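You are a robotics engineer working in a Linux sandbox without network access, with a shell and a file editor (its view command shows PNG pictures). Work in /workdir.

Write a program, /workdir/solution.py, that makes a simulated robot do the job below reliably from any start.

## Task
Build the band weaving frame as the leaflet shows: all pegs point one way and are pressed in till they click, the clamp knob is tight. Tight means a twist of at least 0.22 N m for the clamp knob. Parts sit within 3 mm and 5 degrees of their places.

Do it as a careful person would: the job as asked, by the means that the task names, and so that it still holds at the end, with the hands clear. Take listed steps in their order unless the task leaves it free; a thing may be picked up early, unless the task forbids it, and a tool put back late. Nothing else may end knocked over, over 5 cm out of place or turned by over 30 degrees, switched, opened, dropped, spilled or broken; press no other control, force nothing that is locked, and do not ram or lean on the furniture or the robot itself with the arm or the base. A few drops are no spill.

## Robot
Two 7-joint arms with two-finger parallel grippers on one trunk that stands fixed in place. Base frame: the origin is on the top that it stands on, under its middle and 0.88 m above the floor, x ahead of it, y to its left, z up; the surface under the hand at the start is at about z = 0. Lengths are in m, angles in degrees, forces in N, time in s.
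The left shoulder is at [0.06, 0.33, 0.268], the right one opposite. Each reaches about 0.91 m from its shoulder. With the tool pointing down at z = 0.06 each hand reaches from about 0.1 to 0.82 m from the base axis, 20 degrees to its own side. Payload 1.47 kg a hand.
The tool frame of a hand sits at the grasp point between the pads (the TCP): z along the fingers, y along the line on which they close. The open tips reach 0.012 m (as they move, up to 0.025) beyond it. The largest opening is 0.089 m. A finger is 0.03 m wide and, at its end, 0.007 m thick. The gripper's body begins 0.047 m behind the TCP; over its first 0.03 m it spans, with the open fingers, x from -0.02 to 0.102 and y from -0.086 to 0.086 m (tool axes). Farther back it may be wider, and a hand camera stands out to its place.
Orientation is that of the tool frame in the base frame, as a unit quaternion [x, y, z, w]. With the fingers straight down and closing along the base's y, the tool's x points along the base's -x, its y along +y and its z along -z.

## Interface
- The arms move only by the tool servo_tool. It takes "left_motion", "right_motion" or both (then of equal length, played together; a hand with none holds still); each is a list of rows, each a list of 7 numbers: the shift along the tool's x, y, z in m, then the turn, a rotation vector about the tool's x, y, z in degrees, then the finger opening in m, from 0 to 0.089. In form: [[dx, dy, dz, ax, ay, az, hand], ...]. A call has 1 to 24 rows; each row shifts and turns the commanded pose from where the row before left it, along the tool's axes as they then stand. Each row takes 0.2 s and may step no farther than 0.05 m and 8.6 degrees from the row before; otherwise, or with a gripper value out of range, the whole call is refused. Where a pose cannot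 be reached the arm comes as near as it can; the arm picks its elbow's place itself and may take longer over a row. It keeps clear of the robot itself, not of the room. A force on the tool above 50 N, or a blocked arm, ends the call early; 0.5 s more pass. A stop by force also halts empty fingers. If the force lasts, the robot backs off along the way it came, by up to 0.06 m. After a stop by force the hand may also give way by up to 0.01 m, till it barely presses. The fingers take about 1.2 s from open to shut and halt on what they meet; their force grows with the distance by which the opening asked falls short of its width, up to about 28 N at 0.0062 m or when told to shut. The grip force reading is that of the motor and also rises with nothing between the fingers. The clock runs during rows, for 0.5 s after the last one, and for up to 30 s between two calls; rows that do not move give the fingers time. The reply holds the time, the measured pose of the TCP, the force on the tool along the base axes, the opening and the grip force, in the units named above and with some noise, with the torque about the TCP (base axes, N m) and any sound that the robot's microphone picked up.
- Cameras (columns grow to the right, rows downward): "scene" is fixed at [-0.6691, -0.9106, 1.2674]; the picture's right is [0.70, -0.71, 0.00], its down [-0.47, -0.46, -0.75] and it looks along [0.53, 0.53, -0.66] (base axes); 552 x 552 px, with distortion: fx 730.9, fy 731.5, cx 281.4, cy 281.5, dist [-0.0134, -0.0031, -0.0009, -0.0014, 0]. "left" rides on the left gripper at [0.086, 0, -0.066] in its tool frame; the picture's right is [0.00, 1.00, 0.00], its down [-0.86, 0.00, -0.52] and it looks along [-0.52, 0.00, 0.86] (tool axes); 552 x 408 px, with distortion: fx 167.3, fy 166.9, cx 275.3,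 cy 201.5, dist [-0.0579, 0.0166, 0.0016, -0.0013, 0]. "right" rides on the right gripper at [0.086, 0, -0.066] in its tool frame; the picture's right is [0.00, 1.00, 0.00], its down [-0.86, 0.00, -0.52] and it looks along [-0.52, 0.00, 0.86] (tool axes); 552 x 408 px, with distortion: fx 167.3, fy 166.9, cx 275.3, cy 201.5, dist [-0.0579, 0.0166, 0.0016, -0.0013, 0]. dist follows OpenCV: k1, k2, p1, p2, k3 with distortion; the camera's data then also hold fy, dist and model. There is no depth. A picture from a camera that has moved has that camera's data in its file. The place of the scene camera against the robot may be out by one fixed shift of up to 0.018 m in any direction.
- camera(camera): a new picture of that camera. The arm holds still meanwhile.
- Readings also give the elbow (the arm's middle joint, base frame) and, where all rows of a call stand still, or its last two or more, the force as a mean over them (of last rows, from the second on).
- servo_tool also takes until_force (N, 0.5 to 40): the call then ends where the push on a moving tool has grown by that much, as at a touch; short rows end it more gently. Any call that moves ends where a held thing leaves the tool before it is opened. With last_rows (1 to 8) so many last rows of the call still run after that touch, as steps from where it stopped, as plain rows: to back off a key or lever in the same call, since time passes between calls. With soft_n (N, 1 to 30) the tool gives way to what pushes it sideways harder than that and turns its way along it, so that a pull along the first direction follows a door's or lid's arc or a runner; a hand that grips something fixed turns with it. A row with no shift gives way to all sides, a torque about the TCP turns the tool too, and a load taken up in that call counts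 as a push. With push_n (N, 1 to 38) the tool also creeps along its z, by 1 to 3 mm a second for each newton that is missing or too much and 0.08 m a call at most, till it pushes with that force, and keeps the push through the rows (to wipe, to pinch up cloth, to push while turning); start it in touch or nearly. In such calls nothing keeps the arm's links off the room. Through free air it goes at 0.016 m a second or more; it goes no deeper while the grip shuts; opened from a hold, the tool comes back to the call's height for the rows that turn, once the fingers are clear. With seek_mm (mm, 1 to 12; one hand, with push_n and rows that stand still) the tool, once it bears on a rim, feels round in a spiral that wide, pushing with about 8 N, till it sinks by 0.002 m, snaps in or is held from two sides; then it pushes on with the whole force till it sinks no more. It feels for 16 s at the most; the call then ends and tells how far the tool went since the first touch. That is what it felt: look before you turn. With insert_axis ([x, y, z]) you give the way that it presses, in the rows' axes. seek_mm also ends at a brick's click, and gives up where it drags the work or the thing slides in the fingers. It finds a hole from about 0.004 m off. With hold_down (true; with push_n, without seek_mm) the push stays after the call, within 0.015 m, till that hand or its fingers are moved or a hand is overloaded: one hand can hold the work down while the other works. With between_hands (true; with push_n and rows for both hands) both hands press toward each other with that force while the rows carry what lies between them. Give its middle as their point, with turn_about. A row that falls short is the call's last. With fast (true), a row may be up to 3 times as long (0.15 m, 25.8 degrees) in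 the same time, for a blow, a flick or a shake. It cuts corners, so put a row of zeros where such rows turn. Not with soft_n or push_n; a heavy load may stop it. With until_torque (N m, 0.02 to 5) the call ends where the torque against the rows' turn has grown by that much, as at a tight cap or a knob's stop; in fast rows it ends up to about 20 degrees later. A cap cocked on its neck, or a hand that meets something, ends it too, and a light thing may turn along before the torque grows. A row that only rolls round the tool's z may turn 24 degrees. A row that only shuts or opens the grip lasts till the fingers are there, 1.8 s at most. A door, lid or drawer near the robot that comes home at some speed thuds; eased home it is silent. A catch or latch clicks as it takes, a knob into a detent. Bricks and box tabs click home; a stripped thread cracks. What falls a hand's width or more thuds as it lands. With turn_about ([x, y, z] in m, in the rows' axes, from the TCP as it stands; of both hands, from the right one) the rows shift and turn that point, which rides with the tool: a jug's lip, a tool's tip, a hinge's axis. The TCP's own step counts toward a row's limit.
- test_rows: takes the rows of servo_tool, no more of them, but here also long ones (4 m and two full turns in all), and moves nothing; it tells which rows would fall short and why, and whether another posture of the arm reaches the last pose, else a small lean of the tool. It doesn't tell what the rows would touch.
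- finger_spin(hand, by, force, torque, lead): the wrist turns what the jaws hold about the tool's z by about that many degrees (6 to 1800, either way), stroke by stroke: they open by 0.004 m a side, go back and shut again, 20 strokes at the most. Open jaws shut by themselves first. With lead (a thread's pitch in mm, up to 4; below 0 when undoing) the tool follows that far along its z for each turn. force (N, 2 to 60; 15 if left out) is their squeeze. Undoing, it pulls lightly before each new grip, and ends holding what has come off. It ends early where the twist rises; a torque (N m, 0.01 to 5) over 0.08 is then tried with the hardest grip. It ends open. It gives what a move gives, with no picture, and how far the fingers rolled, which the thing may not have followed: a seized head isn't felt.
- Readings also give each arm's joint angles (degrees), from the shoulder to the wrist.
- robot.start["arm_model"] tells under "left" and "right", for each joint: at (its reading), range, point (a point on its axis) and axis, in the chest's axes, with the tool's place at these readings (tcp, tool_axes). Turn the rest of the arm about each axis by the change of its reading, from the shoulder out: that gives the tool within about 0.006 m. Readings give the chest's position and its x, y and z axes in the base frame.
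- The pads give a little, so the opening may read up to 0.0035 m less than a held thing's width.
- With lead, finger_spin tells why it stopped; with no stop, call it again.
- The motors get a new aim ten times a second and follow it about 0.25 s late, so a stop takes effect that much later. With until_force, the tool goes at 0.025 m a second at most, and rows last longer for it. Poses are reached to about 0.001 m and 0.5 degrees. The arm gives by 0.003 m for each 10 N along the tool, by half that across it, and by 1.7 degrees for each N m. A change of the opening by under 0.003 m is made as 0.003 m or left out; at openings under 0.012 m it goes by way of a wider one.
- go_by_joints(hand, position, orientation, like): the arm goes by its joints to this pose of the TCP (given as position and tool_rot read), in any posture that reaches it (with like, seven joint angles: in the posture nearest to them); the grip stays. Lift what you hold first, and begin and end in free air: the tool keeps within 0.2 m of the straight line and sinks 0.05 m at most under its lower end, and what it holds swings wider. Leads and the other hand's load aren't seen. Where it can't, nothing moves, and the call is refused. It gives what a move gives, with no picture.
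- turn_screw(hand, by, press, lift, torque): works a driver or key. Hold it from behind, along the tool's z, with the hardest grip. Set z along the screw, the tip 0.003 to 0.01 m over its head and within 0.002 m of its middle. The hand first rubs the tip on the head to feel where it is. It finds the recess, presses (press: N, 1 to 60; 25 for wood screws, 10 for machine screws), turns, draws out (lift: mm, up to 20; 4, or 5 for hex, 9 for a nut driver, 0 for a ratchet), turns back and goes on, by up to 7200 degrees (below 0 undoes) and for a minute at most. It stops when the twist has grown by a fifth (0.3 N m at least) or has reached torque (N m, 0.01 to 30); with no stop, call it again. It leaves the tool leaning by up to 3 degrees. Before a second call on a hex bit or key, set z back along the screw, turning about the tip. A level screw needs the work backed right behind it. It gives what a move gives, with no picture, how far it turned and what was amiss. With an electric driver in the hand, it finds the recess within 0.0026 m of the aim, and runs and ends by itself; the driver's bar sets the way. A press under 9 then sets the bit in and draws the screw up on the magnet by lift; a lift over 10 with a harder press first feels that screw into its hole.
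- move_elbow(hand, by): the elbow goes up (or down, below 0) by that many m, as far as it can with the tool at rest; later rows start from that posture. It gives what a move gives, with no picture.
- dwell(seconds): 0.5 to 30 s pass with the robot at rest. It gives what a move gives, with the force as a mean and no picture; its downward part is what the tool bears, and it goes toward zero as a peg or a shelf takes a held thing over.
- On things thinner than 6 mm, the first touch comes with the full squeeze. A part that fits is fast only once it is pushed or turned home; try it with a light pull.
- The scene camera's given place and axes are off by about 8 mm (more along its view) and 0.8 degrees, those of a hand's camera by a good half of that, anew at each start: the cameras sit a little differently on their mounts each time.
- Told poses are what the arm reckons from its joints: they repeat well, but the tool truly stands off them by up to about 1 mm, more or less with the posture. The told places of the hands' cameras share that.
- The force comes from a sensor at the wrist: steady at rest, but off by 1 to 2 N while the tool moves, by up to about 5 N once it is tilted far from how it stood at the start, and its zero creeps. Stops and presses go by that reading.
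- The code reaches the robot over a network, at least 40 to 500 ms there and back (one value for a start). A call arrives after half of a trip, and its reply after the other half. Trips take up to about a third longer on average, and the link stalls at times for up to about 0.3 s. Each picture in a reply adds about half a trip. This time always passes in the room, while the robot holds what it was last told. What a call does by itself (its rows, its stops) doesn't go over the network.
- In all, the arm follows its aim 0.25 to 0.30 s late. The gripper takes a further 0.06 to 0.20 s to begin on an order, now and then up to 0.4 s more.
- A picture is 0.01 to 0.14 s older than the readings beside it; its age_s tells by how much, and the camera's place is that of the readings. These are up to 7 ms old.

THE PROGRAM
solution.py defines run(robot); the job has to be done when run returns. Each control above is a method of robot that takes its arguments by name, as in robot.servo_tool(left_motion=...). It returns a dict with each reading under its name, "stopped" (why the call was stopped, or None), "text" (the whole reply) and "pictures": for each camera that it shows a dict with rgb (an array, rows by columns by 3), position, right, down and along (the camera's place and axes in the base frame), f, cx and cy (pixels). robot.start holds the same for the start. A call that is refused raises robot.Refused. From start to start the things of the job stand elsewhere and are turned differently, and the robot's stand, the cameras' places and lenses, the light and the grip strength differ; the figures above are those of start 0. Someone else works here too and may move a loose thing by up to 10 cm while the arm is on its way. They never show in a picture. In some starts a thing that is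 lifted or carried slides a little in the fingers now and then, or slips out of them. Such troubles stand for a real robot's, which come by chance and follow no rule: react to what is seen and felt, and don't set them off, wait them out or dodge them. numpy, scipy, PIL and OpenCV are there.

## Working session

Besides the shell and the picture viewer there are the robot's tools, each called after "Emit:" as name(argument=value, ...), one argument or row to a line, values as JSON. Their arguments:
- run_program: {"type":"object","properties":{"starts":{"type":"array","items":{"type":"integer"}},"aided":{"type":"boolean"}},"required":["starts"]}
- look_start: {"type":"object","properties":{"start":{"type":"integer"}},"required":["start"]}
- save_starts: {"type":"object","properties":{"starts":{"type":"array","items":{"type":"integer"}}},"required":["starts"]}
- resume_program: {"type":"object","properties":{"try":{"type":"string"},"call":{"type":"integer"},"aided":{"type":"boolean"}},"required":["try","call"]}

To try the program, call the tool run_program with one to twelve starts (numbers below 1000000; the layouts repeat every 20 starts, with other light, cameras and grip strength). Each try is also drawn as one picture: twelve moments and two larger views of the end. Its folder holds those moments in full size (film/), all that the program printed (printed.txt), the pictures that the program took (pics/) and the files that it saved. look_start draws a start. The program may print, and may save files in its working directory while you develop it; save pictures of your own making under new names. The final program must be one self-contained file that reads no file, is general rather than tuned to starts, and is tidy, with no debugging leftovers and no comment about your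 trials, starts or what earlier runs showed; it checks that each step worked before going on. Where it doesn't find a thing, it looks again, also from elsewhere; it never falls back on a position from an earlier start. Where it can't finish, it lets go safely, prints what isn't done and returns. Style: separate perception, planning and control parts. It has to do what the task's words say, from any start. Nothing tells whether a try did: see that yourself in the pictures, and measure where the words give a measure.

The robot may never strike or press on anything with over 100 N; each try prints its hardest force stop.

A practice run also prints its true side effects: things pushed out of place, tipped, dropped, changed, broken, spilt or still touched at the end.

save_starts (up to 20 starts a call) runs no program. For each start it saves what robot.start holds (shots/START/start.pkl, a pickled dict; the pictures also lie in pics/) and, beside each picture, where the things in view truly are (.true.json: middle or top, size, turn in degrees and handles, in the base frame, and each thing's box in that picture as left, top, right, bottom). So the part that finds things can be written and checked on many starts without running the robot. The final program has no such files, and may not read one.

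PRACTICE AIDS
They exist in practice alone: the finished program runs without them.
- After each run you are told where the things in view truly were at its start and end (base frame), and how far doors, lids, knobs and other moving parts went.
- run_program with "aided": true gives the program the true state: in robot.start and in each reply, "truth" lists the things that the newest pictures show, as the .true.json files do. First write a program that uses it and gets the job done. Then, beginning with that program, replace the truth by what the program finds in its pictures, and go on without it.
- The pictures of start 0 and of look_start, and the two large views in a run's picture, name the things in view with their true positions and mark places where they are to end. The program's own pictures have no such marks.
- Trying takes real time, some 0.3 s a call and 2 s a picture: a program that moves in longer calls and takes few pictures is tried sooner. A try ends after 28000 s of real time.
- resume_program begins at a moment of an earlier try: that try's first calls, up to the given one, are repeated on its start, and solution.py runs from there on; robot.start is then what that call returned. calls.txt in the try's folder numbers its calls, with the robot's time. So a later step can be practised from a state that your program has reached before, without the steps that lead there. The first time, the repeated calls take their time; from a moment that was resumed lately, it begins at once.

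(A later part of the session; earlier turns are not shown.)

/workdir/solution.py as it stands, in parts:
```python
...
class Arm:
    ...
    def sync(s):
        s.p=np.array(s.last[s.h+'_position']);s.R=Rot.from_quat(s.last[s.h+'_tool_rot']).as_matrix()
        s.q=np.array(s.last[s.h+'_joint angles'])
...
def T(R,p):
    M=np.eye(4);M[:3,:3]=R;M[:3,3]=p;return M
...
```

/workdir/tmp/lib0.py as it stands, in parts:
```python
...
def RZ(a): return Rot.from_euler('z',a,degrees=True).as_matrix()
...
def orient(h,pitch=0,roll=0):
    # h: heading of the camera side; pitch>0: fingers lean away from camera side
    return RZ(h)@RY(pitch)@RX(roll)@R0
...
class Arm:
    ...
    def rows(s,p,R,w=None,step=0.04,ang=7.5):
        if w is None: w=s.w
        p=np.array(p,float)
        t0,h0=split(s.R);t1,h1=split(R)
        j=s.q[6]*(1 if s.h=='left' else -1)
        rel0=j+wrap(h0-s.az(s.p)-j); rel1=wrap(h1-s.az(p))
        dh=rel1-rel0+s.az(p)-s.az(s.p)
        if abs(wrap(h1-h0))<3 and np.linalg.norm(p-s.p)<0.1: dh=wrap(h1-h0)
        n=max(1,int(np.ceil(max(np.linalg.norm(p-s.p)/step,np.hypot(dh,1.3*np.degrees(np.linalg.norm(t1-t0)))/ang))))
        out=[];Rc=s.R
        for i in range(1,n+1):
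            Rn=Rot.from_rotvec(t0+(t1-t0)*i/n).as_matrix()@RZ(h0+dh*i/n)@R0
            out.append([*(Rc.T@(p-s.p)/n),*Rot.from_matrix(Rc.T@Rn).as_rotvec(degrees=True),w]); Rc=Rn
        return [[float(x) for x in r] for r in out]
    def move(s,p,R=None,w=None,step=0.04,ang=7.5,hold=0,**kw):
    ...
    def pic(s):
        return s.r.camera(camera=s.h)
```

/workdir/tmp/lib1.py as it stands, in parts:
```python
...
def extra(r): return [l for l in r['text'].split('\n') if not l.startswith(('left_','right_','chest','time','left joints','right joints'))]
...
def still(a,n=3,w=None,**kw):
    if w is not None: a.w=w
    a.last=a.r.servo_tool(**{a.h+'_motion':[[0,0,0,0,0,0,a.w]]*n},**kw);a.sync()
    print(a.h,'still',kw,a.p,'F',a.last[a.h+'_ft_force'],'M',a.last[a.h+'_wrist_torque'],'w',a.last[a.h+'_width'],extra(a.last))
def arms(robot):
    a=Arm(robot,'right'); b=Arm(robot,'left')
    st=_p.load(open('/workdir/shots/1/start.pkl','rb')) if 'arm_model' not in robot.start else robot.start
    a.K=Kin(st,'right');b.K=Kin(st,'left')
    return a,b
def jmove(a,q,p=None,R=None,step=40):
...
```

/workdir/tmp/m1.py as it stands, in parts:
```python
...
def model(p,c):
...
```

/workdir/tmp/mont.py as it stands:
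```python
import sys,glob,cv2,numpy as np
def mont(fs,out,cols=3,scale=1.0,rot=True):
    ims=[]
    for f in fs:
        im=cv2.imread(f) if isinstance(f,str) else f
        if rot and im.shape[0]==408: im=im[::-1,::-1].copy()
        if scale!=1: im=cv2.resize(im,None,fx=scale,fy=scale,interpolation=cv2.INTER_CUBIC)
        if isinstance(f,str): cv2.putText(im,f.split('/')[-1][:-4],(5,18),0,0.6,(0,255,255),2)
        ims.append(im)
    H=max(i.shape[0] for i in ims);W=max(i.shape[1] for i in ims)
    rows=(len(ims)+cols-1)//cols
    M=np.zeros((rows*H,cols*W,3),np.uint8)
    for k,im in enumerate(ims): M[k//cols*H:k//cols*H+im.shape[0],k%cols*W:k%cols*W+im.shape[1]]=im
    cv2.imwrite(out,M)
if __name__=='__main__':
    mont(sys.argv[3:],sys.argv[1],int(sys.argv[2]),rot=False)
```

Emit:
resume_program(
  try="runs/005_start1",
  call=24,
)

```text
start 1: the program ran to its end; ended at 196 s after 73 calls; force stops 0; side effects: none; picture: runs/007_start1/film.png
truly, at the start (base frame, m): weaving frame base middle [0.28, -0.025, 0.053], turned 82.0 degrees; short frame post middle [0.208, -0.236, 0.01], turned -83.0 degrees; tall frame post middle [0.275, -0.324, 0.01], turned -81.0 degrees; tension block middle [0.314, 0.216, 0.031], turned -89.0 degrees; brass washer middle [0.2, 0.274, 0.019], turned -89.0 degrees; warp peg middle [0.209, 0.425, 0.024], turned -89.0 degrees; dark heddle peg middle [0.209, 0.379, 0.024], turned -89.0 degrees; warp peg middle [0.21, 0.333, 0.024], turned -89.0 degrees; warp peg middle [0.329, 0.427, 0.024], turned -89.0 degrees; warp peg middle [0.329, 0.381, 0.024], turned -89.0 degrees; warp peg middle [0.33, 0.335, 0.024], turned -89.0 degrees; warp peg middle [0.331, 0.289, 0.024], turned -89.0 degrees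; clamp knob middle [0.201, 0.204, 0.018], turned -89.0 degrees; weaving frame leaflet middle [0.53, 0.045, 0.133], turned -90.0 degrees; stapler arm middle [0.252, 0.497, 0.041], turned to -0.0 degrees (shut 0.0, open 9.0); mount board card middle [0.45, 0.42, 0.002], turned -90.0 degrees
truly, at the end (base frame, m): weaving frame base middle [0.301, -0.018, 0.053], turned -91.0 degrees; short frame post middle [0.34, 0.006, 0.071], turned -135.0 degrees; tall frame post middle [0.368, -0.213, 0.01], turned -29.0 degrees; tension block middle [0.314, 0.216, 0.031], turned -89.0 degrees; brass washer middle [0.2, 0.274, 0.019], turned -89.0 degrees; warp peg middle [0.209, 0.425, 0.024], turned -89.0 degrees; dark heddle peg middle [0.209, 0.379, 0.024], turned -89.0 degrees; warp peg middle [0.21, 0.333, 0.024], turned -89.0 degrees; warp peg middle [0.329, 0.427, 0.024], turned -89.0 degrees; warp peg middle [0.329, 0.381, 0.024], turned -89.0 degrees; warp peg middle [0.33, 0.335, 0.024], turned -89.0 degrees; warp peg middle [0.331, 0.289, 0.024], turned -89.0 degrees; clamp knob middle [0.201, 0.204, 0.018], turned -89.0 degrees; stapler arm middle [0.252, 0.497, 0.041], turned to -0.0 degrees (shut 0.0, open 9.0); rolled tape measure middle [0.398, -0.258, 0.009], turned 90.0 degrees; weaving frame board middle [0.269, 0.31, 0.013], turned -89.0 degrees
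truly, parts that move: stapler arm turns from 0 (shut) to 9 (open) degrees: -0 at the start, -0 to -0 on the way, -0 at the end; kitchen scale tare button slides from 0 (shut) to 2 (open) mm: -0 at the start, -0 to -0 on the way, -0 at the end; mailing carton front flap turns from 0 (shut) to 170 (open) degrees: 100 at the start, 100 to 100 on the way, 100 at the end
, 117.0, -173.0] dev 4.0 None 2.2
 j [ 0.404 -0.091  0.321] [-12.0, -1.0, 31.0, 105.0, 27.0, 94.0, -139.0] dev 7.4 None 1.5
 j [0.449 0.038 0.404] [-15.0, -6.0, 40.0, 106.0, 50.0, 70.0, -104.0] dev 2.6 None 1.4
 j [0.48  0.105 0.494] [-18.0, -11.0, 50.0, 106.0, 74.0, 46.0, -69.0] dev 3.4 None 1.5
 j [0.498 0.111 0.536] [-21.0, -15.0, 59.0, 107.0, 97.0, 22.0, -35.0] dev 2.9 None 1.6
 j [0.491 0.083 0.504] [-24.0, -20.0, 69.0, 108.0, 121.0, -2.0, 0.0] dev 1.1 None 1.9
 j [0.437 0.043 0.41 ] [-27.0, -25.0, 78.0, 109.0, 144.0, -25.0, 35.0] dev 0.6 None 1.6
 j [0.322 0.001 0.299] [-31.0, -30.0, 88.0, 110.0, 168.0, -49.0, 69.0] dev 3.1 None 1.5
right -> [0.3225 0.0013 0.1868] err [-0.8 -0.7 19.8] 62.27 stop None [-94.0, -11.0, 175.3, 125.3, 121.5, -53.9, -175.7] F [-0.2, 0.6, -0.3] w 0.036
right -> [0.3225 0.0013 0.1288] err [-1.7 -1.1 73.5] 60.66 stop None [-93.3, -11.1, 175.2, 126.6, 120.0, -53.5, -174.9] F [-0.2, 0.5, -0.3] w 0.036
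depth -0.023501782561117318 ['right hand out of reach, approached as far as the arm can: row 1 (row 1: joint 3, 7 at its end (1 is at the shoulder); short by 0.005 m and 5.0 degrees)']
right still {} [3.209e-01 1.000e-04 2.025e-01] F [-0.3, 0.3, -0.3] M [-0.03, 0.0, -0.03] w 0.036 []
right still {'push_n': 20, 'seek_mm': 4, 'insert_axis': [0.3473792250857236, -0.6254600984808132, 0.6986611046760899]} [3.204e-01 3.000e-04 1.229e-01] F [-0.2, 0.7, -0.3] M [-0.07, 0.0, -0.08] w 0.036 []
depth 0.055898217438882694
right still {} [0.3204 0.0004 0.1229] F [-0.1, 0.7, 0.5] M [-0.06, -0.01, -0.08] w 0.0705 []
right -> [2.846e-01 2.000e-04 1.578e-01] err [0.2 0.  0.3] 0.11 stop None [-75.4, -16.3, 162.8, 130.9, 121.0, -49.6, -165.0] F [-0.1, 0.5, 0.7] w 0.0705
right -> [2.848e-01 2.000e-04 3.581e-01] err [   0.3   -0.4 -137.6] 0.19 stop None [-88.2, -8.5, 175.2, 126.5, 123.8, -58.1, -175.3] F [0.2, 0.6, 0.5] w 0.0705
 j [ 0.273 -0.119  0.323] [-77.0, 20.0, 170.0, 142.0, 121.0, -76.0, -174.0] dev 7.5 None 1.4
 j [ 0.3  -0.28  0.4 ] [-66.0, 48.0, 164.0, 158.0, 118.0, -93.0, -173.0] dev 254.7 None 5.7
 j [ 0.432 -0.362  0.593] [-25.0, -45.0, -8.0, 130.0, -106.0, -33.0, 45.0] dev 0.9 None 1.6
 j [ 0.55  -0.545  0.548] [3.0, -26.0, -29.0, 123.0, -76.0, 5.0, 73.0] dev 2.2 None 1.6
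 j [ 0.564 -0.586  0.34 ] [32.0, -7.0, -49.0, 116.0, -46.0, 44.0, 101.0] dev 3.5 None 1.6
 j [ 0.464 -0.469  0.252] [60.0, 11.0, -70.0, 110.0, -15.0, 83.0, 130.0] dev 2.1 None 1.5
 j [ 0.349 -0.253  0.3  ] [88.0, 30.0, -91.0, 103.0, 15.0, 122.0, 158.0] dev 0.8 None 1.6
```

```bash
cd /workdir; sed -i 's/        if abs(wrap(h1-h0))<3 and np.linalg.norm(p-s.p)<0.1: dh=wrap(h1-h0)/        if abs(wrap(h1-h0))<30: dh=wrap(h1-h0)/' tmp/lib0.py solution.py
```

```text
(no output)
```

Emit:
resume_program(
  try="runs/005_start1",
  call=24,
)

```text
start 1: the program ran to its end; ended at 151 s after 64 calls; force stops 2, the hardest at 89 N; side effects: none; picture: runs/008_start1/film.png
truly, at the start (base frame, m): weaving frame base middle [0.28, -0.025, 0.053], turned 82.0 degrees; short frame post middle [0.208, -0.236, 0.01], turned -83.0 degrees; tall frame post middle [0.275, -0.324, 0.01], turned -81.0 degrees; tension block middle [0.314, 0.216, 0.031], turned -89.0 degrees; brass washer middle [0.2, 0.274, 0.019], turned -89.0 degrees; warp peg middle [0.209, 0.425, 0.024], turned -89.0 degrees; dark heddle peg middle [0.209, 0.379, 0.024], turned -89.0 degrees; warp peg middle [0.21, 0.333, 0.024], turned -89.0 degrees; warp peg middle [0.329, 0.427, 0.024], turned -89.0 degrees; warp peg middle [0.329, 0.381, 0.024], turned -89.0 degrees; warp peg middle [0.33, 0.335, 0.024], turned -89.0 degrees; warp peg middle [0.331, 0.289, 0.024], turned -89.0 degrees; clamp knob middle [0.201, 0.204, 0.018], turned -89.0 degrees; weaving frame leaflet middle [0.53, 0.045, 0.133], turned -90.0 degrees; stapler arm middle [0.252, 0.497, 0.041], turned to -0.0 degrees (shut 0.0, open 9.0); mount board card middle [0.45, 0.42, 0.002], turned -90.0 degrees
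truly, at the end (base frame, m): weaving frame base middle [0.298, -0.02, 0.053], turned -91.0 degrees; short frame post middle [0.4, -0.063, 0.01], turned -4.0 degrees; tall frame post middle [0.339, -0.136, 0.137], turned -91.0 degrees; tension block middle [0.314, 0.216, 0.031], turned -89.0 degrees; brass washer middle [0.2, 0.274, 0.019], turned -89.0 degrees; warp peg middle [0.209, 0.425, 0.024], turned -89.0 degrees; dark heddle peg middle [0.209, 0.379, 0.024], turned -89.0 degrees; warp peg middle [0.21, 0.333, 0.024], turned -89.0 degrees; warp peg middle [0.329, 0.427, 0.024], turned -89.0 degrees; warp peg middle [0.329, 0.381, 0.024], turned -89.0 degrees; warp peg middle [0.33, 0.335, 0.024], turned -89.0 degrees; warp peg middle [0.331, 0.289, 0.024], turned -89.0 degrees; clamp knob middle [0.201, 0.204, 0.018], turned -89.0 degrees; stapler arm middle [0.252, 0.497, 0.041], turned to -0.0 degrees (shut 0.0, open 9.0); rolled tape measure middle [0.39, -0.25, 0.009], turned 90.0 degrees; weaving frame board middle [0.269, 0.31, 0.013], turned -89.0 degrees
truly, parts that move: stapler arm turns from 0 (shut) to 9 (open) degrees: -0 at the start, -0 to -0 on the way, -0 at the end; kitchen scale tare button slides from 0 (shut) to 2 (open) mm: -0 at the start, -0 to -0 on the way, -0 at the end; mailing carton front flap turns from 0 (shut) to 170 (open) degrees: 100 at the start, 100 to 100 on the way, 100 at the end; mailing carton left flap turns from 0 (shut) to 170 (open) degrees: 110 at the start, 110 to 110 on the way, 110 at the end
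.0, -57.0, 105.0, 47.0, 88.0, 141.0] dev 5.8 stopped (right hand): the held thing left the tool; the commanded pose is now the measured one 1.7
 j [0.57  0.034 0.38 ] [43.0, 6.0, -22.0, 106.0, 77.0, 54.0, 123.0] dev 1.9 None 1.5
 j [0.573 0.031 0.513] [20.0, -6.0, 13.0, 108.0, 107.0, 20.0, 104.0] dev 1.6 None 1.5
 j [0.476 0.022 0.483] [-2.0, -18.0, 48.0, 110.0, 137.0, -15.0, 85.0] dev 2.5 None 1.4
 j [ 0.309 -0.001  0.305] [-24.0, -30.0, 83.0, 112.0, 168.0, -49.0, 67.0] dev 2.3 None 1.5
right -> [ 0.3094 -0.0013  0.1929] err [ 0.  -0.3 -0. ] 0.23 stop None [-34.9, -29.1, 105.9, 123.8, 154.0, -36.8, 92.4] F [-0.3, 0.5, 0.7] w 0.0
right -> [ 0.3094 -0.0013  0.1349] err [-0.4  0.1  0.2] 0.31 stop None [-41.1, -36.2, 114.3, 126.4, 155.8, -29.2, 97.7] F [-0.5, 0.6, 0.8] w 0.0
depth 0.0498422882479701 ['stops so far: 3, the hardest at 89 N']
right still {} [ 0.309  -0.0013  0.135 ] F [-0.3, 0.7, 0.7] M [-0.07, -0.02, -0.08] w 0.0 ['stops so far: 3, the hardest at 89 N']
right still {'push_n': 20, 'seek_mm': 4, 'insert_axis': [0.7086188178890105, 0.023799765281212703, 0.7051900042585267]} [ 0.3093 -0.0007  0.0951] F [-0.4, 0.5, 0.4] M [-0.04, -0.04, -0.06] w 0.0 ['stops so far: 4, the hardest at 89 N', "stopped in row 3 (right hand): the arm was blocked (arm near the robot's body); the commanded pose is now the measured one"]
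depth 0.0898422882479701
right still {} [ 0.3093 -0.0007  0.095 ] F [-0.4, 0.4, 0.6] M [-0.04, -0.03, -0.05] w 0.07 ['stops so far: 4, the hardest at 89 N']
right -> [ 0.2739 -0.0019  0.1303] err [ 0.4 -0.1  0.4] 0.0 stop None [-36.4, -34.8, 116.8, 128.4, 152.6, -32.2, 105.8] F [0.0, 0.4, 0.5] w 0.07
right -> [ 0.2743 -0.002   0.3307] err [-0.1  0.  -0.3] 0.16 stop None [-6.6, -7.6, 87.8, 113.0, 138.8, -64.6, 95.4] F [-0.6, 0.6, 0.8] w 0.07
 j [ 0.308 -0.093  0.368] [7.0, -22.0, 59.0, 120.0, 144.0, -63.0, 77.0] dev 0.8 None 1.3
 j [ 0.31  -0.194  0.409] [22.0, -36.0, 31.0, 126.0, 149.0, -62.0, 58.0] dev 0.6 None 1.4
 j [ 0.3  -0.28  0.4 ] [36.0, -50.0, 3.0, 133.0, 154.0, -61.0, 40.0] dev 0.6 None 1.4
 j [ 0.503 -0.248  0.457] [46.0, -34.0, -16.0, 127.0, 127.0, -24.0, 63.0] dev 0.5 None 1.5
 j [ 0.609 -0.159  0.463] [56.0, -18.0, -35.0, 121.0, 99.0, 12.0, 87.0] dev 3.0 None 1.6
 j [ 0.589 -0.075  0.369] [67.0, -2.0, -53.0, 115.0, 71.0, 49.0, 111.0] dev 2.3 None 1.4
 j [ 0.479 -0.123  0.254] [77.0, 14.0, -72.0, 109.0, 43.0, 85.0, 134.0] dev 3.0 None 1.5
 j [ 0.349 -0.253  0.3  ] [88.0, 30.0, -91.0, 103.0, 15.0, 122.0, 158.0] dev 0.8 None 1.5
```

```bash
cd /workdir; d=$(ls -d runs/* | tail -1); grep -v '^ j' $d/printed.txt | cut -c1-330
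```

```text
right -> [ 0.2829 -0.3235  0.0705] err [ 0.1 -0.6 -0. ] 0.41 stop None [81.8, 40.1, -77.3, 137.8, 25.9, 84.3, 146.9] F [1.6, -1.7, -0.2] w 0.0595
right -> [ 0.2829 -0.3235  0.0305] err [-0.3  0.2 -0.1] 0.26 stop None [75.9, 43.8, -68.8, 137.8, 30.7, 79.4, 145.4] F [1.7, -1.7, -0.4] w 0.0595
right still {} [ 0.2825 -0.3233  0.0304] F [1.7, -1.7, 0.0] M [0.18, 0.2, -0.18] w 0.036 []
right -> [ 0.3125 -0.3233  0.1504] err [0.4 0.5 0.7] 0.0 stop None [85.8, 36.3, -87.7, 128.8, 18.4, 96.3, 148.7] F [1.5, -1.5, -1.4] w 0.036
right -> [ 0.3226 -0.1345  0.1841] err [-0.1  0.1  0.4] 0.14 stop None [-3.9, -31.5, 68.6, 148.5, 153.6, -26.5, 88.9] F [-0.1, 0.5, -0.5] w 0.036
right -> [ 0.3226 -0.1345  0.1261] err [ 0.7  0.7 17.4] 0.12 stop stopped in row 5 (right hand): the force on the tool changed by as much as was asked; the commanded pose now lies on the row's line, as far along as the tool got [-15.2, -34.8, 82.8, 150.7, 155.7, -19.0, 93.4] F [0.0, 0.4, 1.1] w 0.036
depth 0.03262401577138083 ["stopped in row 5 (right hand): the force on the tool changed by as much as was asked; the commanded pose now lies on the row's line, as far along as the tool got"]
right still {} [ 0.3229 -0.134   0.1434] F [1.1, 1.9, 0.2] M [0.06, -0.15, -0.04] w 0.036 []
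right still {'push_n': 20, 'seek_mm': 4, 'insert_axis': [0.7092967989377489, -0.0026156033648626607, 0.7049051068304871]} [ 0.3221 -0.1339  0.1417] F [-4.2, -3.3, 8.3] M [-0.14, -0.1, -0.21] w 0.036 ['the right tool went since the first touch: [-0.0005, -0.0001, -0.002]']
depth 0.03442401577138082
right still {} [ 0.3209 -0.1339  0.1414] F [-0.4, 0.4, 0.3] M [-0.02, -0.06, -0.04] w 0.0695 []
right -> [ 0.2852 -0.1331  0.1764] err [ 2.8  2.8 -1.9] 0.9 stop None [1.9, -32.5, 72.5, 150.7, 153.7, -29.5, 97.1] F [-0.1, 0.6, 0.7] w 0.0695
right -> [ 0.288  -0.1303  0.3745] err [ 0.7  0.1 -0.3] 0.19 stop None [26.5, -30.8, 33.9, 124.8, 154.7, -59.5, 69.0] F [-0.3, 0.7, 0.4] w 0.0695
right -> [ 0.2354 -0.2331  0.0705] err [ 73.   -1.5 131.8] 2.38 stop stopped in row 2 (right hand): the force on the tool passed its limit at 66 N (the readings are from after the stop); the commanded pose is now the measured one [98.5, 33.7, -94.2, 122.4, 23.6, 108.1, 157.2] F [1.2, -1.1, -0.6] w 0.0695
right -> [ 0.2354 -0.2331  0.0305] err [ 5.9 -1.  13. ] 0.34 stop stopped in row 11 (right hand): the arm was blocked (hand on something outside); the commanded pose is now the measured one [95.1, 40.5, -75.3, 142.2, 39.1, 85.5, 152.4] F [1.7, -1.7, -0.1] w 0.0595
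right still {} [ 0.2415 -0.234   0.0436] F [1.7, -1.6, 0.2] M [0.19, 0.18, -0.15] w 0.036 ['stops so far: 3, the hardest at 89 N']
right -> [ 0.2715 -0.234   0.1636] err [-0.2  0.2  0.2] 0.15 stop None [106.3, 35.7, -97.2, 132.6, 26.7, 102.5, 156.6] F [1.4, -1.6, -1.1] w 0.036
right -> [ 0.3094 -0.0013  0.1929] err [ 0.  -0.3 -0. ] 0.23 stop None [-34.9, -29.1, 105.9, 123.8, 154.0, -36.8, 92.4] F [-0.3, 0.5, 0.7] w 0.0
right -> [ 0.3094 -0.0013  0.1349] err [-0.4  0.1  0.2] 0.31 stop None [-41.1, -36.2, 114.3, 126.4, 155.8, -29.2, 97.7] F [-0.5, 0.6, 0.8] w 0.0
depth 0.0498422882479701 ['stops so far: 3, the hardest at 89 N']
right still {} [ 0.309  -0.0013  0.135 ] F [-0.3, 0.7, 0.7] M [-0.07, -0.02, -0.08] w 0.0 ['stops so far: 3, the hardest at 89 N']
right still {'push_n': 20, 'seek_mm': 4, 'insert_axis': [0.7086188178890105, 0.023799765281212703, 0.7051900042585267]} [ 0.3093 -0.0007  0.0951] F [-0.4, 0.5, 0.4] M [-0.04, -0.04, -0.06] w 0.0 ['stops so far: 4, the hardest at 89 N', "stopped in row 3 (right hand): the arm was blocked (arm near the robot's body); the commanded
depth 0.0898422882479701
right still {} [ 0.3093 -0.0007  0.095 ] F [-0.4, 0.4, 0.6] M [-0.04, -0.03, -0.05] w 0.07 ['stops so far: 4, the hardest at 89 N']
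right -> [ 0.2739 -0.0019  0.1303] err [ 0.4 -0.1  0.4] 0.0 stop None [-36.4, -34.8, 116.8, 128.4, 152.6, -32.2, 105.8] F [0.0, 0.4, 0.5] w 0.07
right -> [ 0.2743 -0.002   0.3307] err [-0.1  0.  -0.3] 0.16 stop None [-6.6, -7.6, 87.8, 113.0, 138.8, -64.6, 95.4] F [-0.6, 0.6, 0.8] w 0.07
```

```bash
cd /workdir; cat runs/008_start1/calls.txt | sed -n '40,58p' | tr '\n' ';'; cat tmp/kin.py tmp/lib0.py tmp/lib1.py > solution.py; cat >> solution.py <<'E'
def run(robot):
    a,b=arms(robot)
    print(a.p,a.q)
    jmove(a,a.q,[0.25,-0.25,0.42],a.R)
    jmove(a,[30,-20,0,120,0,80,30],[0.36,-0.22,0.38],orient(0))
    r=robot.camera(camera='scene'); 
    for t in r['truth']:
        if 'tall' in t['name'] or 'base' in t['name']: print(t)
    post=[t for t in r['truth'] if 'tall' in t['name']][0]
    px,py,_=post['centre']
    # peg: far row
    d=RZ(-88.95)@[0,1,0]; c=np.array([0.3292,0.4268,0.0245]); g=c-d*0.032+[0,0,0.013]
    R=orient(181.05)
    jmove(b,[-30,-30,10,140,0,60,160],g+[0,0,0.15],R)
    b.move(g+[0,0,0.04],R,w=0.032);b.pic()
    b.move(g,step=0.015,hold=2);still(b,6,w=0.0)
    H=c+d*0.047-b.p
    b.move(b.p+[0,0,0.2],hold=2);b.pic()
    hole=np.array([px-0.01,py,0.030+0.055])
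    R=orient(179.5);H=RZ(-1.55)@H
    jmove(b,[60,0,10,120,0,60,-120],[0.24,0.0,0.3],R,step=30)
    b.move(hole-H+[-0.02,0,0.12],R,step=0.02)
    b.move(hole-H+[-0.006,0,0],R,step=0.02,hold=3);b.pic()
    Rh=orient(-55,45)
    tip=hole+[0.02+0.012,0.0,0.004]
    p=tip-Rh[:,2]*0.025
    jmove(a,[10,0,0,120,0,100,60],p+[0.015,-0.04,0.17],Rh)
    a.move(p+[0.015,-0.0,0.0],Rh,w=0.0,step=0.015,hold=5);a.pic();robot.camera(camera='scene')
    a.move(p+[-0.015,0,0],until_force=1.5,step=0.002);still(a)
    for i in range(10):
        b.move(b.p+[0.002,0,0],R,hold=3);print('  depth',(b.p+H-hole).round(4),b.last['right_ft_force'],extra(b.last))
        if abs(b.last['left_ft_force'][0])>6: break
    b.pic();a.pic()
E
```

```text
40 70.1 s servo_tool;41 70.1 s camera;42 70.2 s camera;43 72.8 s servo_tool;44 74.0 s servo_tool;45 91.2 s servo_tool;46 91.2 s camera;47 94.1 s servo_tool;48 95.1 s servo_tool;49 95.2 s camera;50 96.8 s servo_tool;51 98.3 s go_by_joints;52 99.8 s go_by_joints;53 101.3 s go_by_joints;54 102.8 s go_by_joints;55 104.4 s go_by_joints;56 105.9 s go_by_joints;57 107.2 s go_by_joints;58 108.1 s servo_tool;
```

Emit:
resume_program(
  try="runs/008_start1",
  call=50,
  aided=true,
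)

```text
start 1: the program ran to its end; ended at 160 s after 48 calls; force stops 0; side effects: inkle tall is still touched; picture: runs/009_start1/film.png
truly, at the start (base frame, m): weaving frame base middle [0.28, -0.025, 0.053], turned 82.0 degrees; short frame post middle [0.208, -0.236, 0.01], turned -83.0 degrees; tall frame post middle [0.275, -0.324, 0.01], turned -81.0 degrees; tension block middle [0.314, 0.216, 0.031], turned -89.0 degrees; brass washer middle [0.2, 0.274, 0.019], turned -89.0 degrees; warp peg middle [0.209, 0.425, 0.024], turned -89.0 degrees; dark heddle peg middle [0.209, 0.379, 0.024], turned -89.0 degrees; warp peg middle [0.21, 0.333, 0.024], turned -89.0 degrees; warp peg middle [0.329, 0.427, 0.024], turned -89.0 degrees; warp peg middle [0.329, 0.381, 0.024], turned -89.0 degrees; warp peg middle [0.33, 0.335, 0.024], turned -89.0 degrees; warp peg middle [0.331, 0.289, 0.024], turned -89.0 degrees; clamp knob middle [0.201, 0.204, 0.018], turned -89.0 degrees; weaving frame leaflet middle [0.53, 0.045, 0.133], turned -90.0 degrees; stapler arm middle [0.252, 0.497, 0.041], turned to -0.0 degrees (shut 0.0, open 9.0); mount board card middle [0.45, 0.42, 0.002], turned -90.0 degrees
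truly, at the end (base frame, m): weaving frame base middle [0.298, -0.021, 0.053], turned -91.0 degrees; short frame post middle [0.208, -0.236, 0.01], turned -83.0 degrees; tall frame post middle [0.337, -0.136, 0.137], turned -91.0 degrees; tension block middle [0.314, 0.211, 0.03], turned -88.0 degrees; brass washer middle [0.2, 0.292, 0.019], turned -88.0 degrees; warp peg middle [0.191, 0.422, 0.016], turned 2.0 degrees; dark heddle peg middle [0.2, 0.396, 0.03], turned -84.0 degrees; warp peg middle [0.211, 0.352, 0.024], turned 91.0 degrees; warp peg middle [0.331, 0.369, 0.027], turned 92.0 degrees; warp peg middle [0.332, 0.329, 0.016], turned 91.0 degrees; warp peg middle [0.332, 0.308, 0.024], turned -88.0 degrees; clamp knob middle [0.198, 0.208, 0.021], turned -90.0 degrees; rolled tape measure middle [0.39, -0.25, 0.009], turned 90.0 degrees; button blank middle [0.566, -0.203, 0.009], turned 90.0 degrees; weaving frame leaflet middle [0.53, 0.045, 0.133], turned -90.0 degrees; blank tray middle [0.59, -0.25, 0.01], turned 90.0 degrees
truly, parts that move: stapler arm turns from 0 (shut) to 9 (open) degrees: -0 at the start, -0 to -0 on the way, -0 at the end; mailing carton front flap turns from 0 (shut) to 170 (open) degrees: 100 at the start, 100 to 100 on the way, 100 at the end
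122.0, 35.0, 94.0, 48.0] dev 1.0 None 33.5
right -> [ 0.3861 -0.1505  0.1067] err [0.4 0.3 0.2] 0.32 stop None [9.6, 8.9, -2.2, 133.5, 42.7, 68.8, 35.0] F [0.1, -0.9, 1.1] w 0.0
right -> [ 0.3561 -0.1505  0.1067] err [11.7  0.3  0.4] 0.0 stop stopped in row 12 (right hand): the force on the tool changed by as much as was asked; the commanded pose now lies on the row's line, as far along as the tool got [9.8, 5.8, -2.0, 137.4, 43.1, 67.9, 34.7] F [0.3, -1.2, 0.8] w 0.0
right still {} [ 0.368  -0.1501  0.1071] F [-0.1, -1.0, 1.0] M [0.07, -0.07, -0.09] w 0.0 []
left -> [ 0.247  -0.1354  0.0979] err [-0.2 -0.1  0. ] 0.32 stop None [57.6, 16.2, 11.0, 119.7, -4.5, 44.5, -109.5] F [0.1, 0.0, 0.8] w 0.0
  depth [-0.0036  0.0001  0.0002] [0.1, -1.2, 1.0] []
left -> [ 0.2488 -0.1355  0.0979] err [0.3 0.1 0. ] 0.19 stop None [57.5, 16.3, 10.9, 119.6, -4.4, 44.5, -109.2] F [0.0, -0.2, 0.6] w 0.0
  depth [-0.0013  0.0002  0.0002] [-0.2, -1.2, 1.0] []
left -> [ 0.2511 -0.1354  0.0979] err [-0.5  0.1  0.1] 0.51 stop None [57.0, 16.3, 11.0, 119.6, -3.8, 44.3, -110.0] F [-0.1, -0.1, 0.7] w 0.0
  depth [0.0002 0.0003 0.0003] [0.0, -0.9, 1.0] []
left -> [ 0.2526 -0.1353  0.098 ] err [ 0.6  0.2 -0.1] 0.19 stop None [57.1, 16.5, 10.8, 119.2, -4.5, 44.6, -109.7] F [-0.2, -0.5, 0.7] w 0.0
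  depth [0.0028 0.0005 0.0002] [0.1, -0.9, 1.0] []
left -> [ 0.2552 -0.1351  0.0979] err [-0.6 -0.6 -0.1] 0.32 stop None [56.9, 16.7, 10.9, 119.0, -4.5, 44.7, -110.3] F [0.2, -0.2, 0.9] w 0.0
  depth [ 0.0042 -0.0001  0.0001] [0.0, -1.1, 1.1] []
left -> [ 0.2566 -0.1357  0.0978] err [0.1 0.7 0.3] 0.54 stop None [56.7, 17.0, 10.8, 118.4, -4.3, 45.4, -110.3] F [0.0, -0.3, 1.1] w 0.0
  depth [0.0063 0.0006 0.0004] [-0.1, -1.0, 1.0] []
left -> [ 0.2587 -0.135   0.0981] err [-0.2 -0.8 -0.5] 0.16 stop None [56.7, 17.0, 10.7, 118.5, -4.5, 44.8, -110.2] F [-0.3, -0.2, 0.7] w 0.0
  depth [ 0.0081 -0.0002 -0.0001] [0.0, -1.1, 1.0] []
left -> [ 0.2605 -0.1358  0.0976] err [0.6 0.4 0. ] 0.3 stop None [56.4, 17.1, 10.7, 118.5, -4.5, 44.9, -111.0] F [-0.2, 0.2, 0.7] w 0.0
  depth [ 0.0107  0.0002 -0.0001] [0.0, -1.0, 0.9] []
left -> [ 0.2631 -0.1354  0.0976] err [-0.2 -0.2  0.1] 0.16 stop None [56.3, 17.2, 10.6, 118.2, -4.5, 44.9, -110.7] F [-0.7, -0.3, 0.6] w 0.0
  depth [0.0125 0.     0.    ] [0.0, -1.1, 0.9] []
left -> [ 0.2649 -0.1356  0.0977] err [-0.6 -0.2  0. ] 0.16 stop None [56.2, 17.4, 10.6, 118.0, -4.5, 45.0, -110.8] F [-0.3, -0.1, 0.4] w 0.0
  depth [ 0.0139 -0.0002  0.    ] [0.0, -0.9, 1.1] []
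```

```bash
cd /workdir; d=$(ls -d runs/* | tail -1); ls $d/pics | grep png | tr '\n' ' '; python3 tmp/mont.py tmp/a.png 3 $(ls $d/pics/*.png | tail -6)
```

```text
073_scene.png 081_left.png 086_left.png 101_left.png 105_right.png 106_scene.png 121_left.png 122_right.png 
```

View /workdir/tmp/a.png

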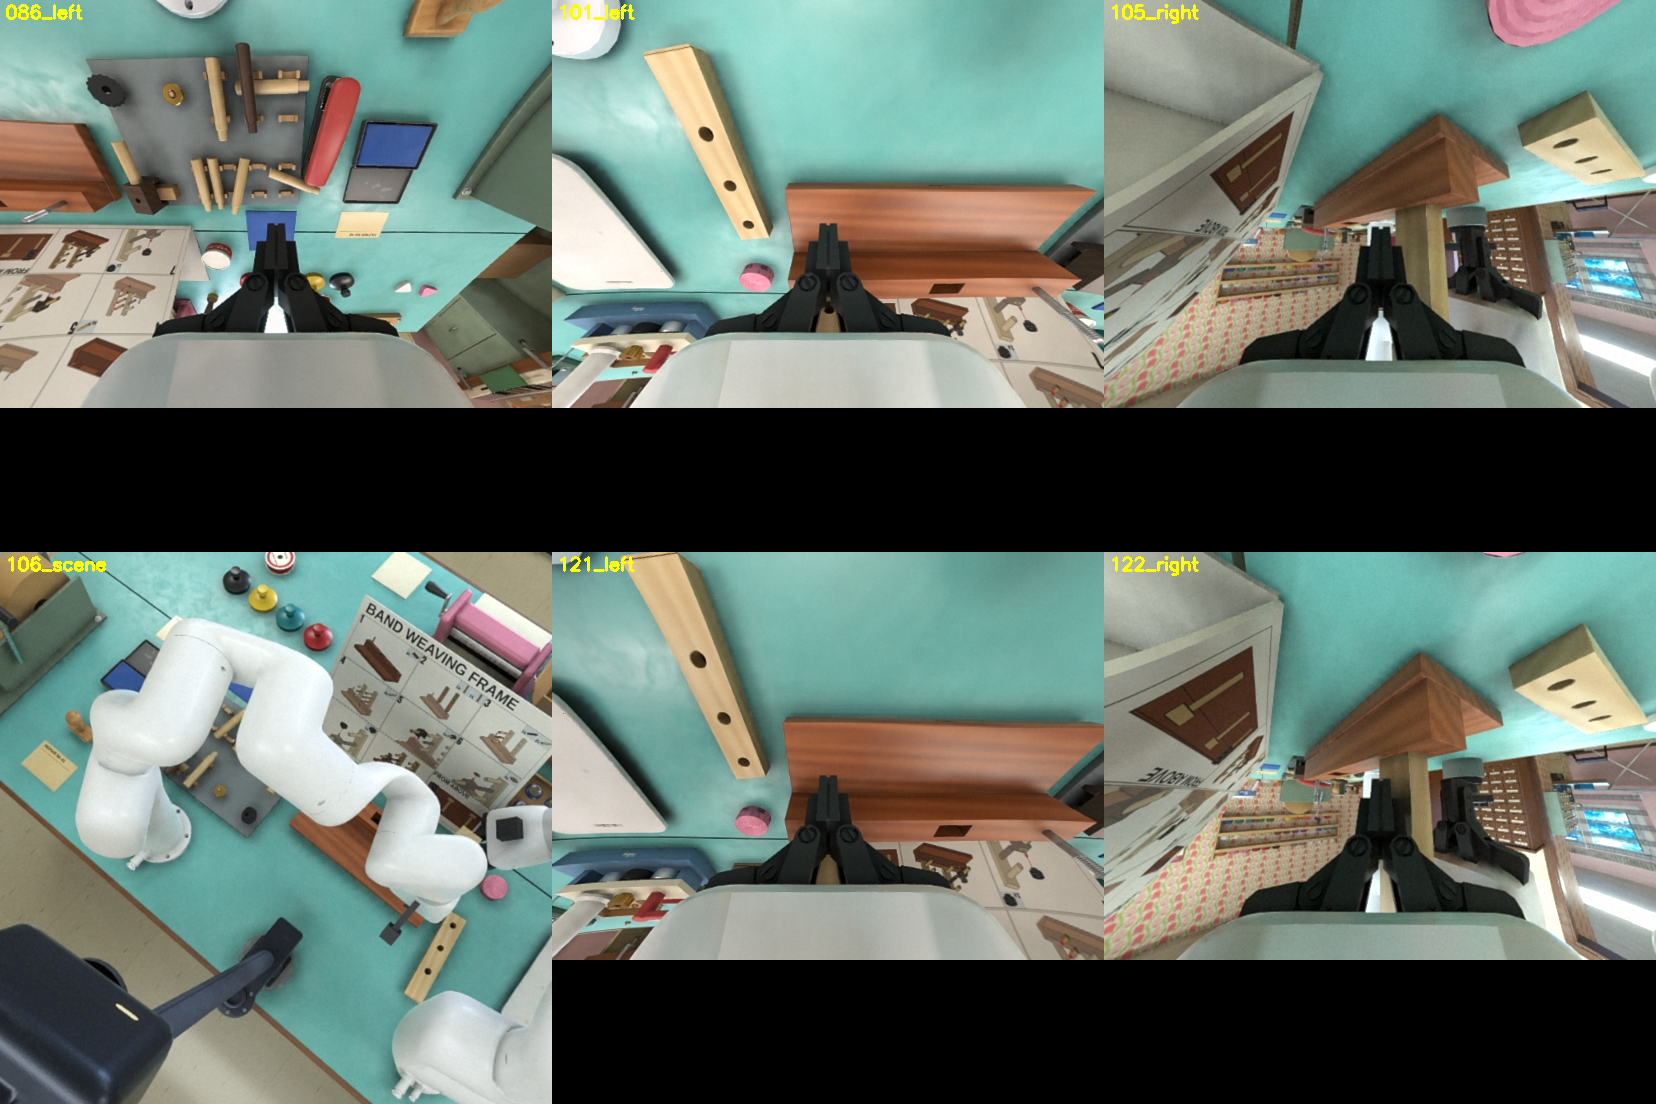

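```bash
cd /workdir; d=$(ls -d runs/* | tail -1); head -24 $d/printed.txt | cut -c1-260; python3 tmp/mont.py tmp/a.png 3 $d/pics/081_left.png $d/pics/073_scene.png
```

```text
[ 0.2888 -0.1301  0.374 ] [ 26.5 -30.8  33.9 124.8 154.7 -59.5  69. ]
 j [ 0.25 -0.25  0.42] [36.0, -50.0, 13.0, 129.0, 157.0, -69.0, 50.0] dev 0.2 None 1.2
 j [ 0.411 -0.211  0.593] [34.0, -45.0, 9.0, 127.0, 117.0, -29.0, 43.0] dev 0.9 None 1.5
 j [ 0.428 -0.09   0.67 ] [32.0, -40.0, 4.0, 124.0, 77.0, 10.0, 36.0] dev 0.9 None 1.6
 j [ 0.399 -0.045  0.533] [29.0, -35.0, -0.0, 122.0, 37.0, 50.0, 30.0] dev 0.8 None 1.5
 j [ 0.36 -0.22  0.38] [27.0, -30.0, -5.0, 119.0, -2.0, 90.0, 23.0] dev 0.2 None 1.6
{'name': 'weaving frame base', 'centre': [0.298, -0.021, 0.053], 'size': [0.32, 0.13, 0.106], 'yaw': -91.0, 'tilt': 0, 'foot_top_z': [0.0, 0.106]}
{'name': 'tall frame post', 'centre': [0.339, -0.136, 0.137], 'size': [0.036, 0.215, 0.02], 'yaw': -91.0, 'tilt': 90, 'foot_top_z': [0.029, 0.244]}
 j [0.304 0.386 0.278] [-9.0, -47.0, -3.0, 147.0, -2.0, 80.0, 25.0] dev 0.3 None 8.9
 j [0.306 0.394 0.256] [-13.0, -46.0, -1.0, 150.0, -1.0, 76.0, 58.0] dev 0.5 None 1.4
 j [0.305 0.404 0.233] [-18.0, -45.0, 1.0, 153.0, 1.0, 72.0, 90.0] dev 1.1 None 1.4
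 j [0.303 0.415 0.21 ] [-23.0, -44.0, 3.0, 156.0, 3.0, 68.0, 123.0] dev 0.5 None 1.5
 j [0.297 0.426 0.188] [-28.0, -43.0, 6.0, 159.0, 4.0, 64.0, 155.0] dev 1.2 None 1.3
left -> [0.2972 0.4262 0.0775] err [-0.3  0.6  0.7] 0.12 stop None [-29.7, -27.5, 9.3, 170.3, 7.0, 37.0, 153.9] F [0.0, -0.3, 0.3] w 0.0315
left -> [0.2972 0.4262 0.0375] err [ 0.4 -0.3 -0.2] 0.23 stop None [-30.3, -16.6, 10.6, 172.0, 7.1, 24.3, 154.3] F [0.0, 0.0, 0.6] w 0.0315
left still {} [0.2976 0.4259 0.0372] F [-0.3, -0.1, 0.8] M [0.01, -0.03, -0.03] w 0.026 []
left -> [0.2976 0.4259 0.2372] err [  0.1   0.6 -35.6] 0.16 stop stopped in row 5 (left hand): the held thing left the tool; the commanded pose is now the measured one [-29.7, -44.2, 6.8, 157.7, 5.1, 66.1, 154.2] F [0.0, 0.0, -0.1] w 0.0
 j [0.32  0.393 0.213] [-21.0, -42.0, 7.0, 154.0, 5.0, 67.0, 127.0] dev 1.0 None 1.4
 j [0.338 0.355 0.225] [-13.0, -39.0, 7.0, 151.0, 4.0, 68.0, 99.0] dev 0.7 None 1.3
 j [0.35  0.313 0.236] [-4.0, -37.0, 6.0, 148.0, 4.0, 69.0, 72.0] dev 0.8 None 1.4
 j [0.356 0.269 0.246] [4.0, -35.0, 6.0, 145.0, 4.0, 70.0, 44.0] dev 0.4 None 1.3
 j [0.356 0.222 0.257] [13.0, -32.0, 6.0, 141.0, 4.0, 71.0, 17.0] dev 0.2 None 1.3
 j [0.347 0.175 0.266] [21.0, -30.0, 6.0, 138.0, 3.0, 71.0, -11.0] dev 1.4 None 1.3
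 j [0.332 0.128 0.275] [29.0, -27.0, 6.0, 135.0, 3.0, 72.0, -38.0] dev 0.9 None 1.3
```

View /workdir/tmp/a.png

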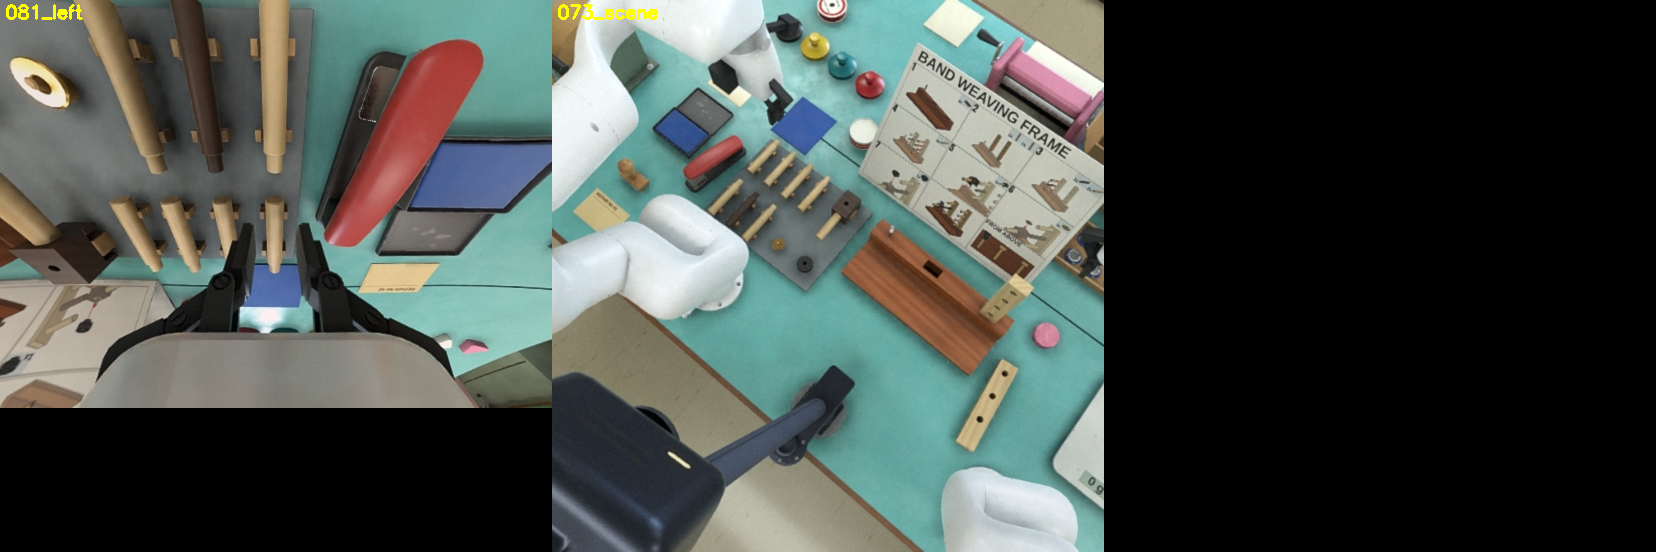

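```bash
cd /workdir
python3 - <<'E'
s=open('/workdir/solution.py').read()
s=s.replace("g=c-d*0.032+[0,0,0.013]\n    R=orient(181.05)","R=orient(181.05,10);g=c-d*0.003-R[:,2]*0.013")
s=s.replace("H=c+d*0.047-b.p","H=c+d*0.047-b.p;assert b.last['left_width']<0.018")
s=s.replace("R=orient(179.5);","R=orient(179.5,10);")
s=s.replace("for i in range(10):","for i in range(14):").replace(">6: break",">25: break")
s=s.replace("b.move(b.p+[0.002,0,0],R,hold=3);print(","b.last=robot.servo_tool(left_motion=[[*(b.R.T@[0.002,0,0]).tolist(),0,0,0,0]]+[[0]*7]*3);b.sync();print(b.last['left_ft_force'],")
open('/workdir/solution.py','w').write(s)
E
```

```text
(no output)
```

Emit:
resume_program(
  try="runs/008_start1",
  call=50,
  aided=true,
)

```text
start 1: the program ran to its end; ended at 166 s after 51 calls; force stops 0; side effects: inkle tall is still touched; inkle tall peg0 is still touched; picture: runs/010_start1/film.png
truly, at the start (base frame, m): weaving frame base middle [0.28, -0.025, 0.053], turned 82.0 degrees; short frame post middle [0.208, -0.236, 0.01], turned -83.0 degrees; tall frame post middle [0.275, -0.324, 0.01], turned -81.0 degrees; tension block middle [0.314, 0.216, 0.031], turned -89.0 degrees; brass washer middle [0.2, 0.274, 0.019], turned -89.0 degrees; warp peg middle [0.209, 0.425, 0.024], turned -89.0 degrees; dark heddle peg middle [0.209, 0.379, 0.024], turned -89.0 degrees; warp peg middle [0.21, 0.333, 0.024], turned -89.0 degrees; warp peg middle [0.329, 0.427, 0.024], turned -89.0 degrees; warp peg middle [0.329, 0.381, 0.024], turned -89.0 degrees; warp peg middle [0.33, 0.335, 0.024], turned -89.0 degrees; warp peg middle [0.331, 0.289, 0.024], turned -89.0 degrees; clamp knob middle [0.201, 0.204, 0.018], turned -89.0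 degrees; weaving frame leaflet middle [0.53, 0.045, 0.133], turned -90.0 degrees; stapler arm middle [0.252, 0.497, 0.041], turned to -0.0 degrees (shut 0.0, open 9.0); mount board card middle [0.45, 0.42, 0.002], turned -90.0 degrees
truly, at the end (base frame, m): weaving frame base middle [0.301, -0.022, 0.053], turned -90.0 degrees; short frame post middle [0.208, -0.236, 0.01], turned -83.0 degrees; tall frame post middle [0.343, -0.139, 0.137], turned -90.0 degrees; tension block middle [0.314, 0.216, 0.031], turned -89.0 degrees; brass washer middle [0.2, 0.274, 0.019], turned -89.0 degrees; dark heddle peg middle [0.209, 0.379, 0.024], turned -89.0 degrees; warp peg middle [0.21, 0.333, 0.024], turned -89.0 degrees; warp peg middle [0.296, -0.137, 0.085], turned -91.0 degrees; warp peg middle [0.329, 0.381, 0.024], turned -89.0 degrees; warp peg middle [0.33, 0.335, 0.024], turned -89.0 degrees; warp peg middle [0.331, 0.289, 0.024], turned -89.0 degrees; clamp knob middle [0.201, 0.204, 0.018], turned -89.0 degrees; rolled tape measure middle [0.39, -0.25, 0.009], turned 90.0 degrees; button blank middle [0.566, -0.203, 0.009], turned 90.0 degrees; weaving frame leaflet middle [0.53, 0.045, 0.133], turned -90.0 degrees; blank tray middle [0.59, -0.25, 0.01], turned 90.0 degrees
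truly, parts that move: stapler arm turns from 0 (shut) to 9 (open) degrees: -0 at the start, -0 to -0 on the way, -0 at the end
.0, 93.0] dev 0.6 None 1.3
 j [0.366 0.294 0.262] [-0.0, -40.0, 6.0, 148.0, 4.0, 65.0, 63.0] dev 0.2 None 1.4
 j [0.367 0.243 0.269] [9.0, -38.0, 6.0, 145.0, 2.0, 66.0, 34.0] dev 0.3 None 1.3
 j [0.359 0.192 0.276] [19.0, -35.0, 7.0, 142.0, 0.0, 67.0, 4.0] dev 0.4 None 1.4
 j [0.343 0.14  0.283] [29.0, -32.0, 7.0, 139.0, -1.0, 68.0, -25.0] dev 0.2 None 1.3
 j [0.317 0.09  0.289] [38.0, -29.0, 7.0, 136.0, -3.0, 68.0, -55.0] dev 1.2 None 1.4
 j [0.283 0.043 0.295] [48.0, -27.0, 7.0, 133.0, -5.0, 69.0, -84.0] dev 0.2 None 1.3
 j [0.24 0.   0.3 ] [57.0, -24.0, 8.0, 130.0, -6.0, 70.0, -114.0] dev 0.2 None 1.4
left -> [ 0.2563 -0.1356  0.218 ] err [0.  0.1 0.7] 0.1 stop None [58.2, 4.9, 13.0, 114.0, -12.4, 58.4, -103.2] F [-0.2, 0.2, 0.6] w 0.0155
left -> [ 0.2703 -0.1356  0.098 ] err [ 0.3  0.5 -0.1] 0.06 stop None [57.1, 15.9, 11.8, 121.2, -19.2, 41.0, -97.8] F [-0.1, 0.1, 0.6] w 0.0155
 j [ 0.386 -0.19   0.277] [5.0, -7.0, -6.0, 122.0, 35.0, 94.0, 48.0] dev 1.0 None 33.8
right -> [ 0.3861 -0.1505  0.1067] err [-0.3 -0.5  0.3] 0.11 stop None [9.5, 9.0, -2.3, 133.3, 42.4, 69.3, 35.1] F [0.0, -1.0, 1.1] w 0.0
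right -> [ 0.3561 -0.1505  0.1067] err [11.9 -0.9  0.4] 0.0 stop stopped in row 11 (right hand): the force on the tool changed by as much as was asked; the commanded pose now lies on the row's line, as far along as the tool got [9.7, 6.2, -2.1, 137.0, 42.8, 68.4, 34.7] F [0.1, -1.3, 1.0] w 0.0
right still {} [ 0.3681 -0.1514  0.1071] F [0.0, -1.0, 1.1] M [0.07, -0.07, -0.09] w 0.0 []
[-0.1, 0.0, 0.5]   depth [-0.0039  0.      0.    ] [0.1, -1.1, 1.2] []
[0.0, 0.2, 0.7]   depth [-0.0018  0.0008 -0.0002] [0.2, -1.2, 1.1] []
[-0.1, -0.1, 0.3]   depth [ 0.0001  0.0006 -0.0004] [0.0, -1.1, 0.9] []
[-1.2, 0.3, -1.1]   depth [ 0.0019  0.0004 -0.0002] [0.8, -1.2, 1.4] []
[-3.4, 1.1, 0.1]   depth [ 0.0036  0.0003 -0.0004] [2.0, -1.9, 1.1] []
[-4.5, 1.4, 0.0]   depth [0.0045 0.     0.    ] [2.3, -1.9, 0.8] []
[-5.4, 0.9, -0.3]   depth [0.0054 0.0003 0.0002] [3.0, -1.7, 0.5] []
[-4.8, 0.4, -1.2]   depth [0.0084 0.0002 0.0003] [3.1, -1.8, 0.9] []
[-7.4, 2.8, 1.1]   depth [ 0.009  -0.0002 -0.0001] [3.5, -1.9, 0.5] []
[-8.6, 2.4, 1.2]   depth [ 0.0104 -0.0002  0.0003] [4.2, -1.6, 1.0] []
[-8.8, 2.5, 1.0]   depth [ 0.0121 -0.0002  0.0001] [5.5, -1.9, 0.4] []
[-10.0, 2.9, 0.5]   depth [ 0.0133 -0.0004  0.0005] [6.5, -1.9, 0.6] []
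[-11.2, 2.7, 1.6]   depth [ 0.0139 -0.0005  0.0003] [7.4, -2.0, 0.1] []
[-12.4, 2.5, 1.6]   depth [ 0.015  -0.0006  0.0005] [9.1, -2.1, -0.5] []
```

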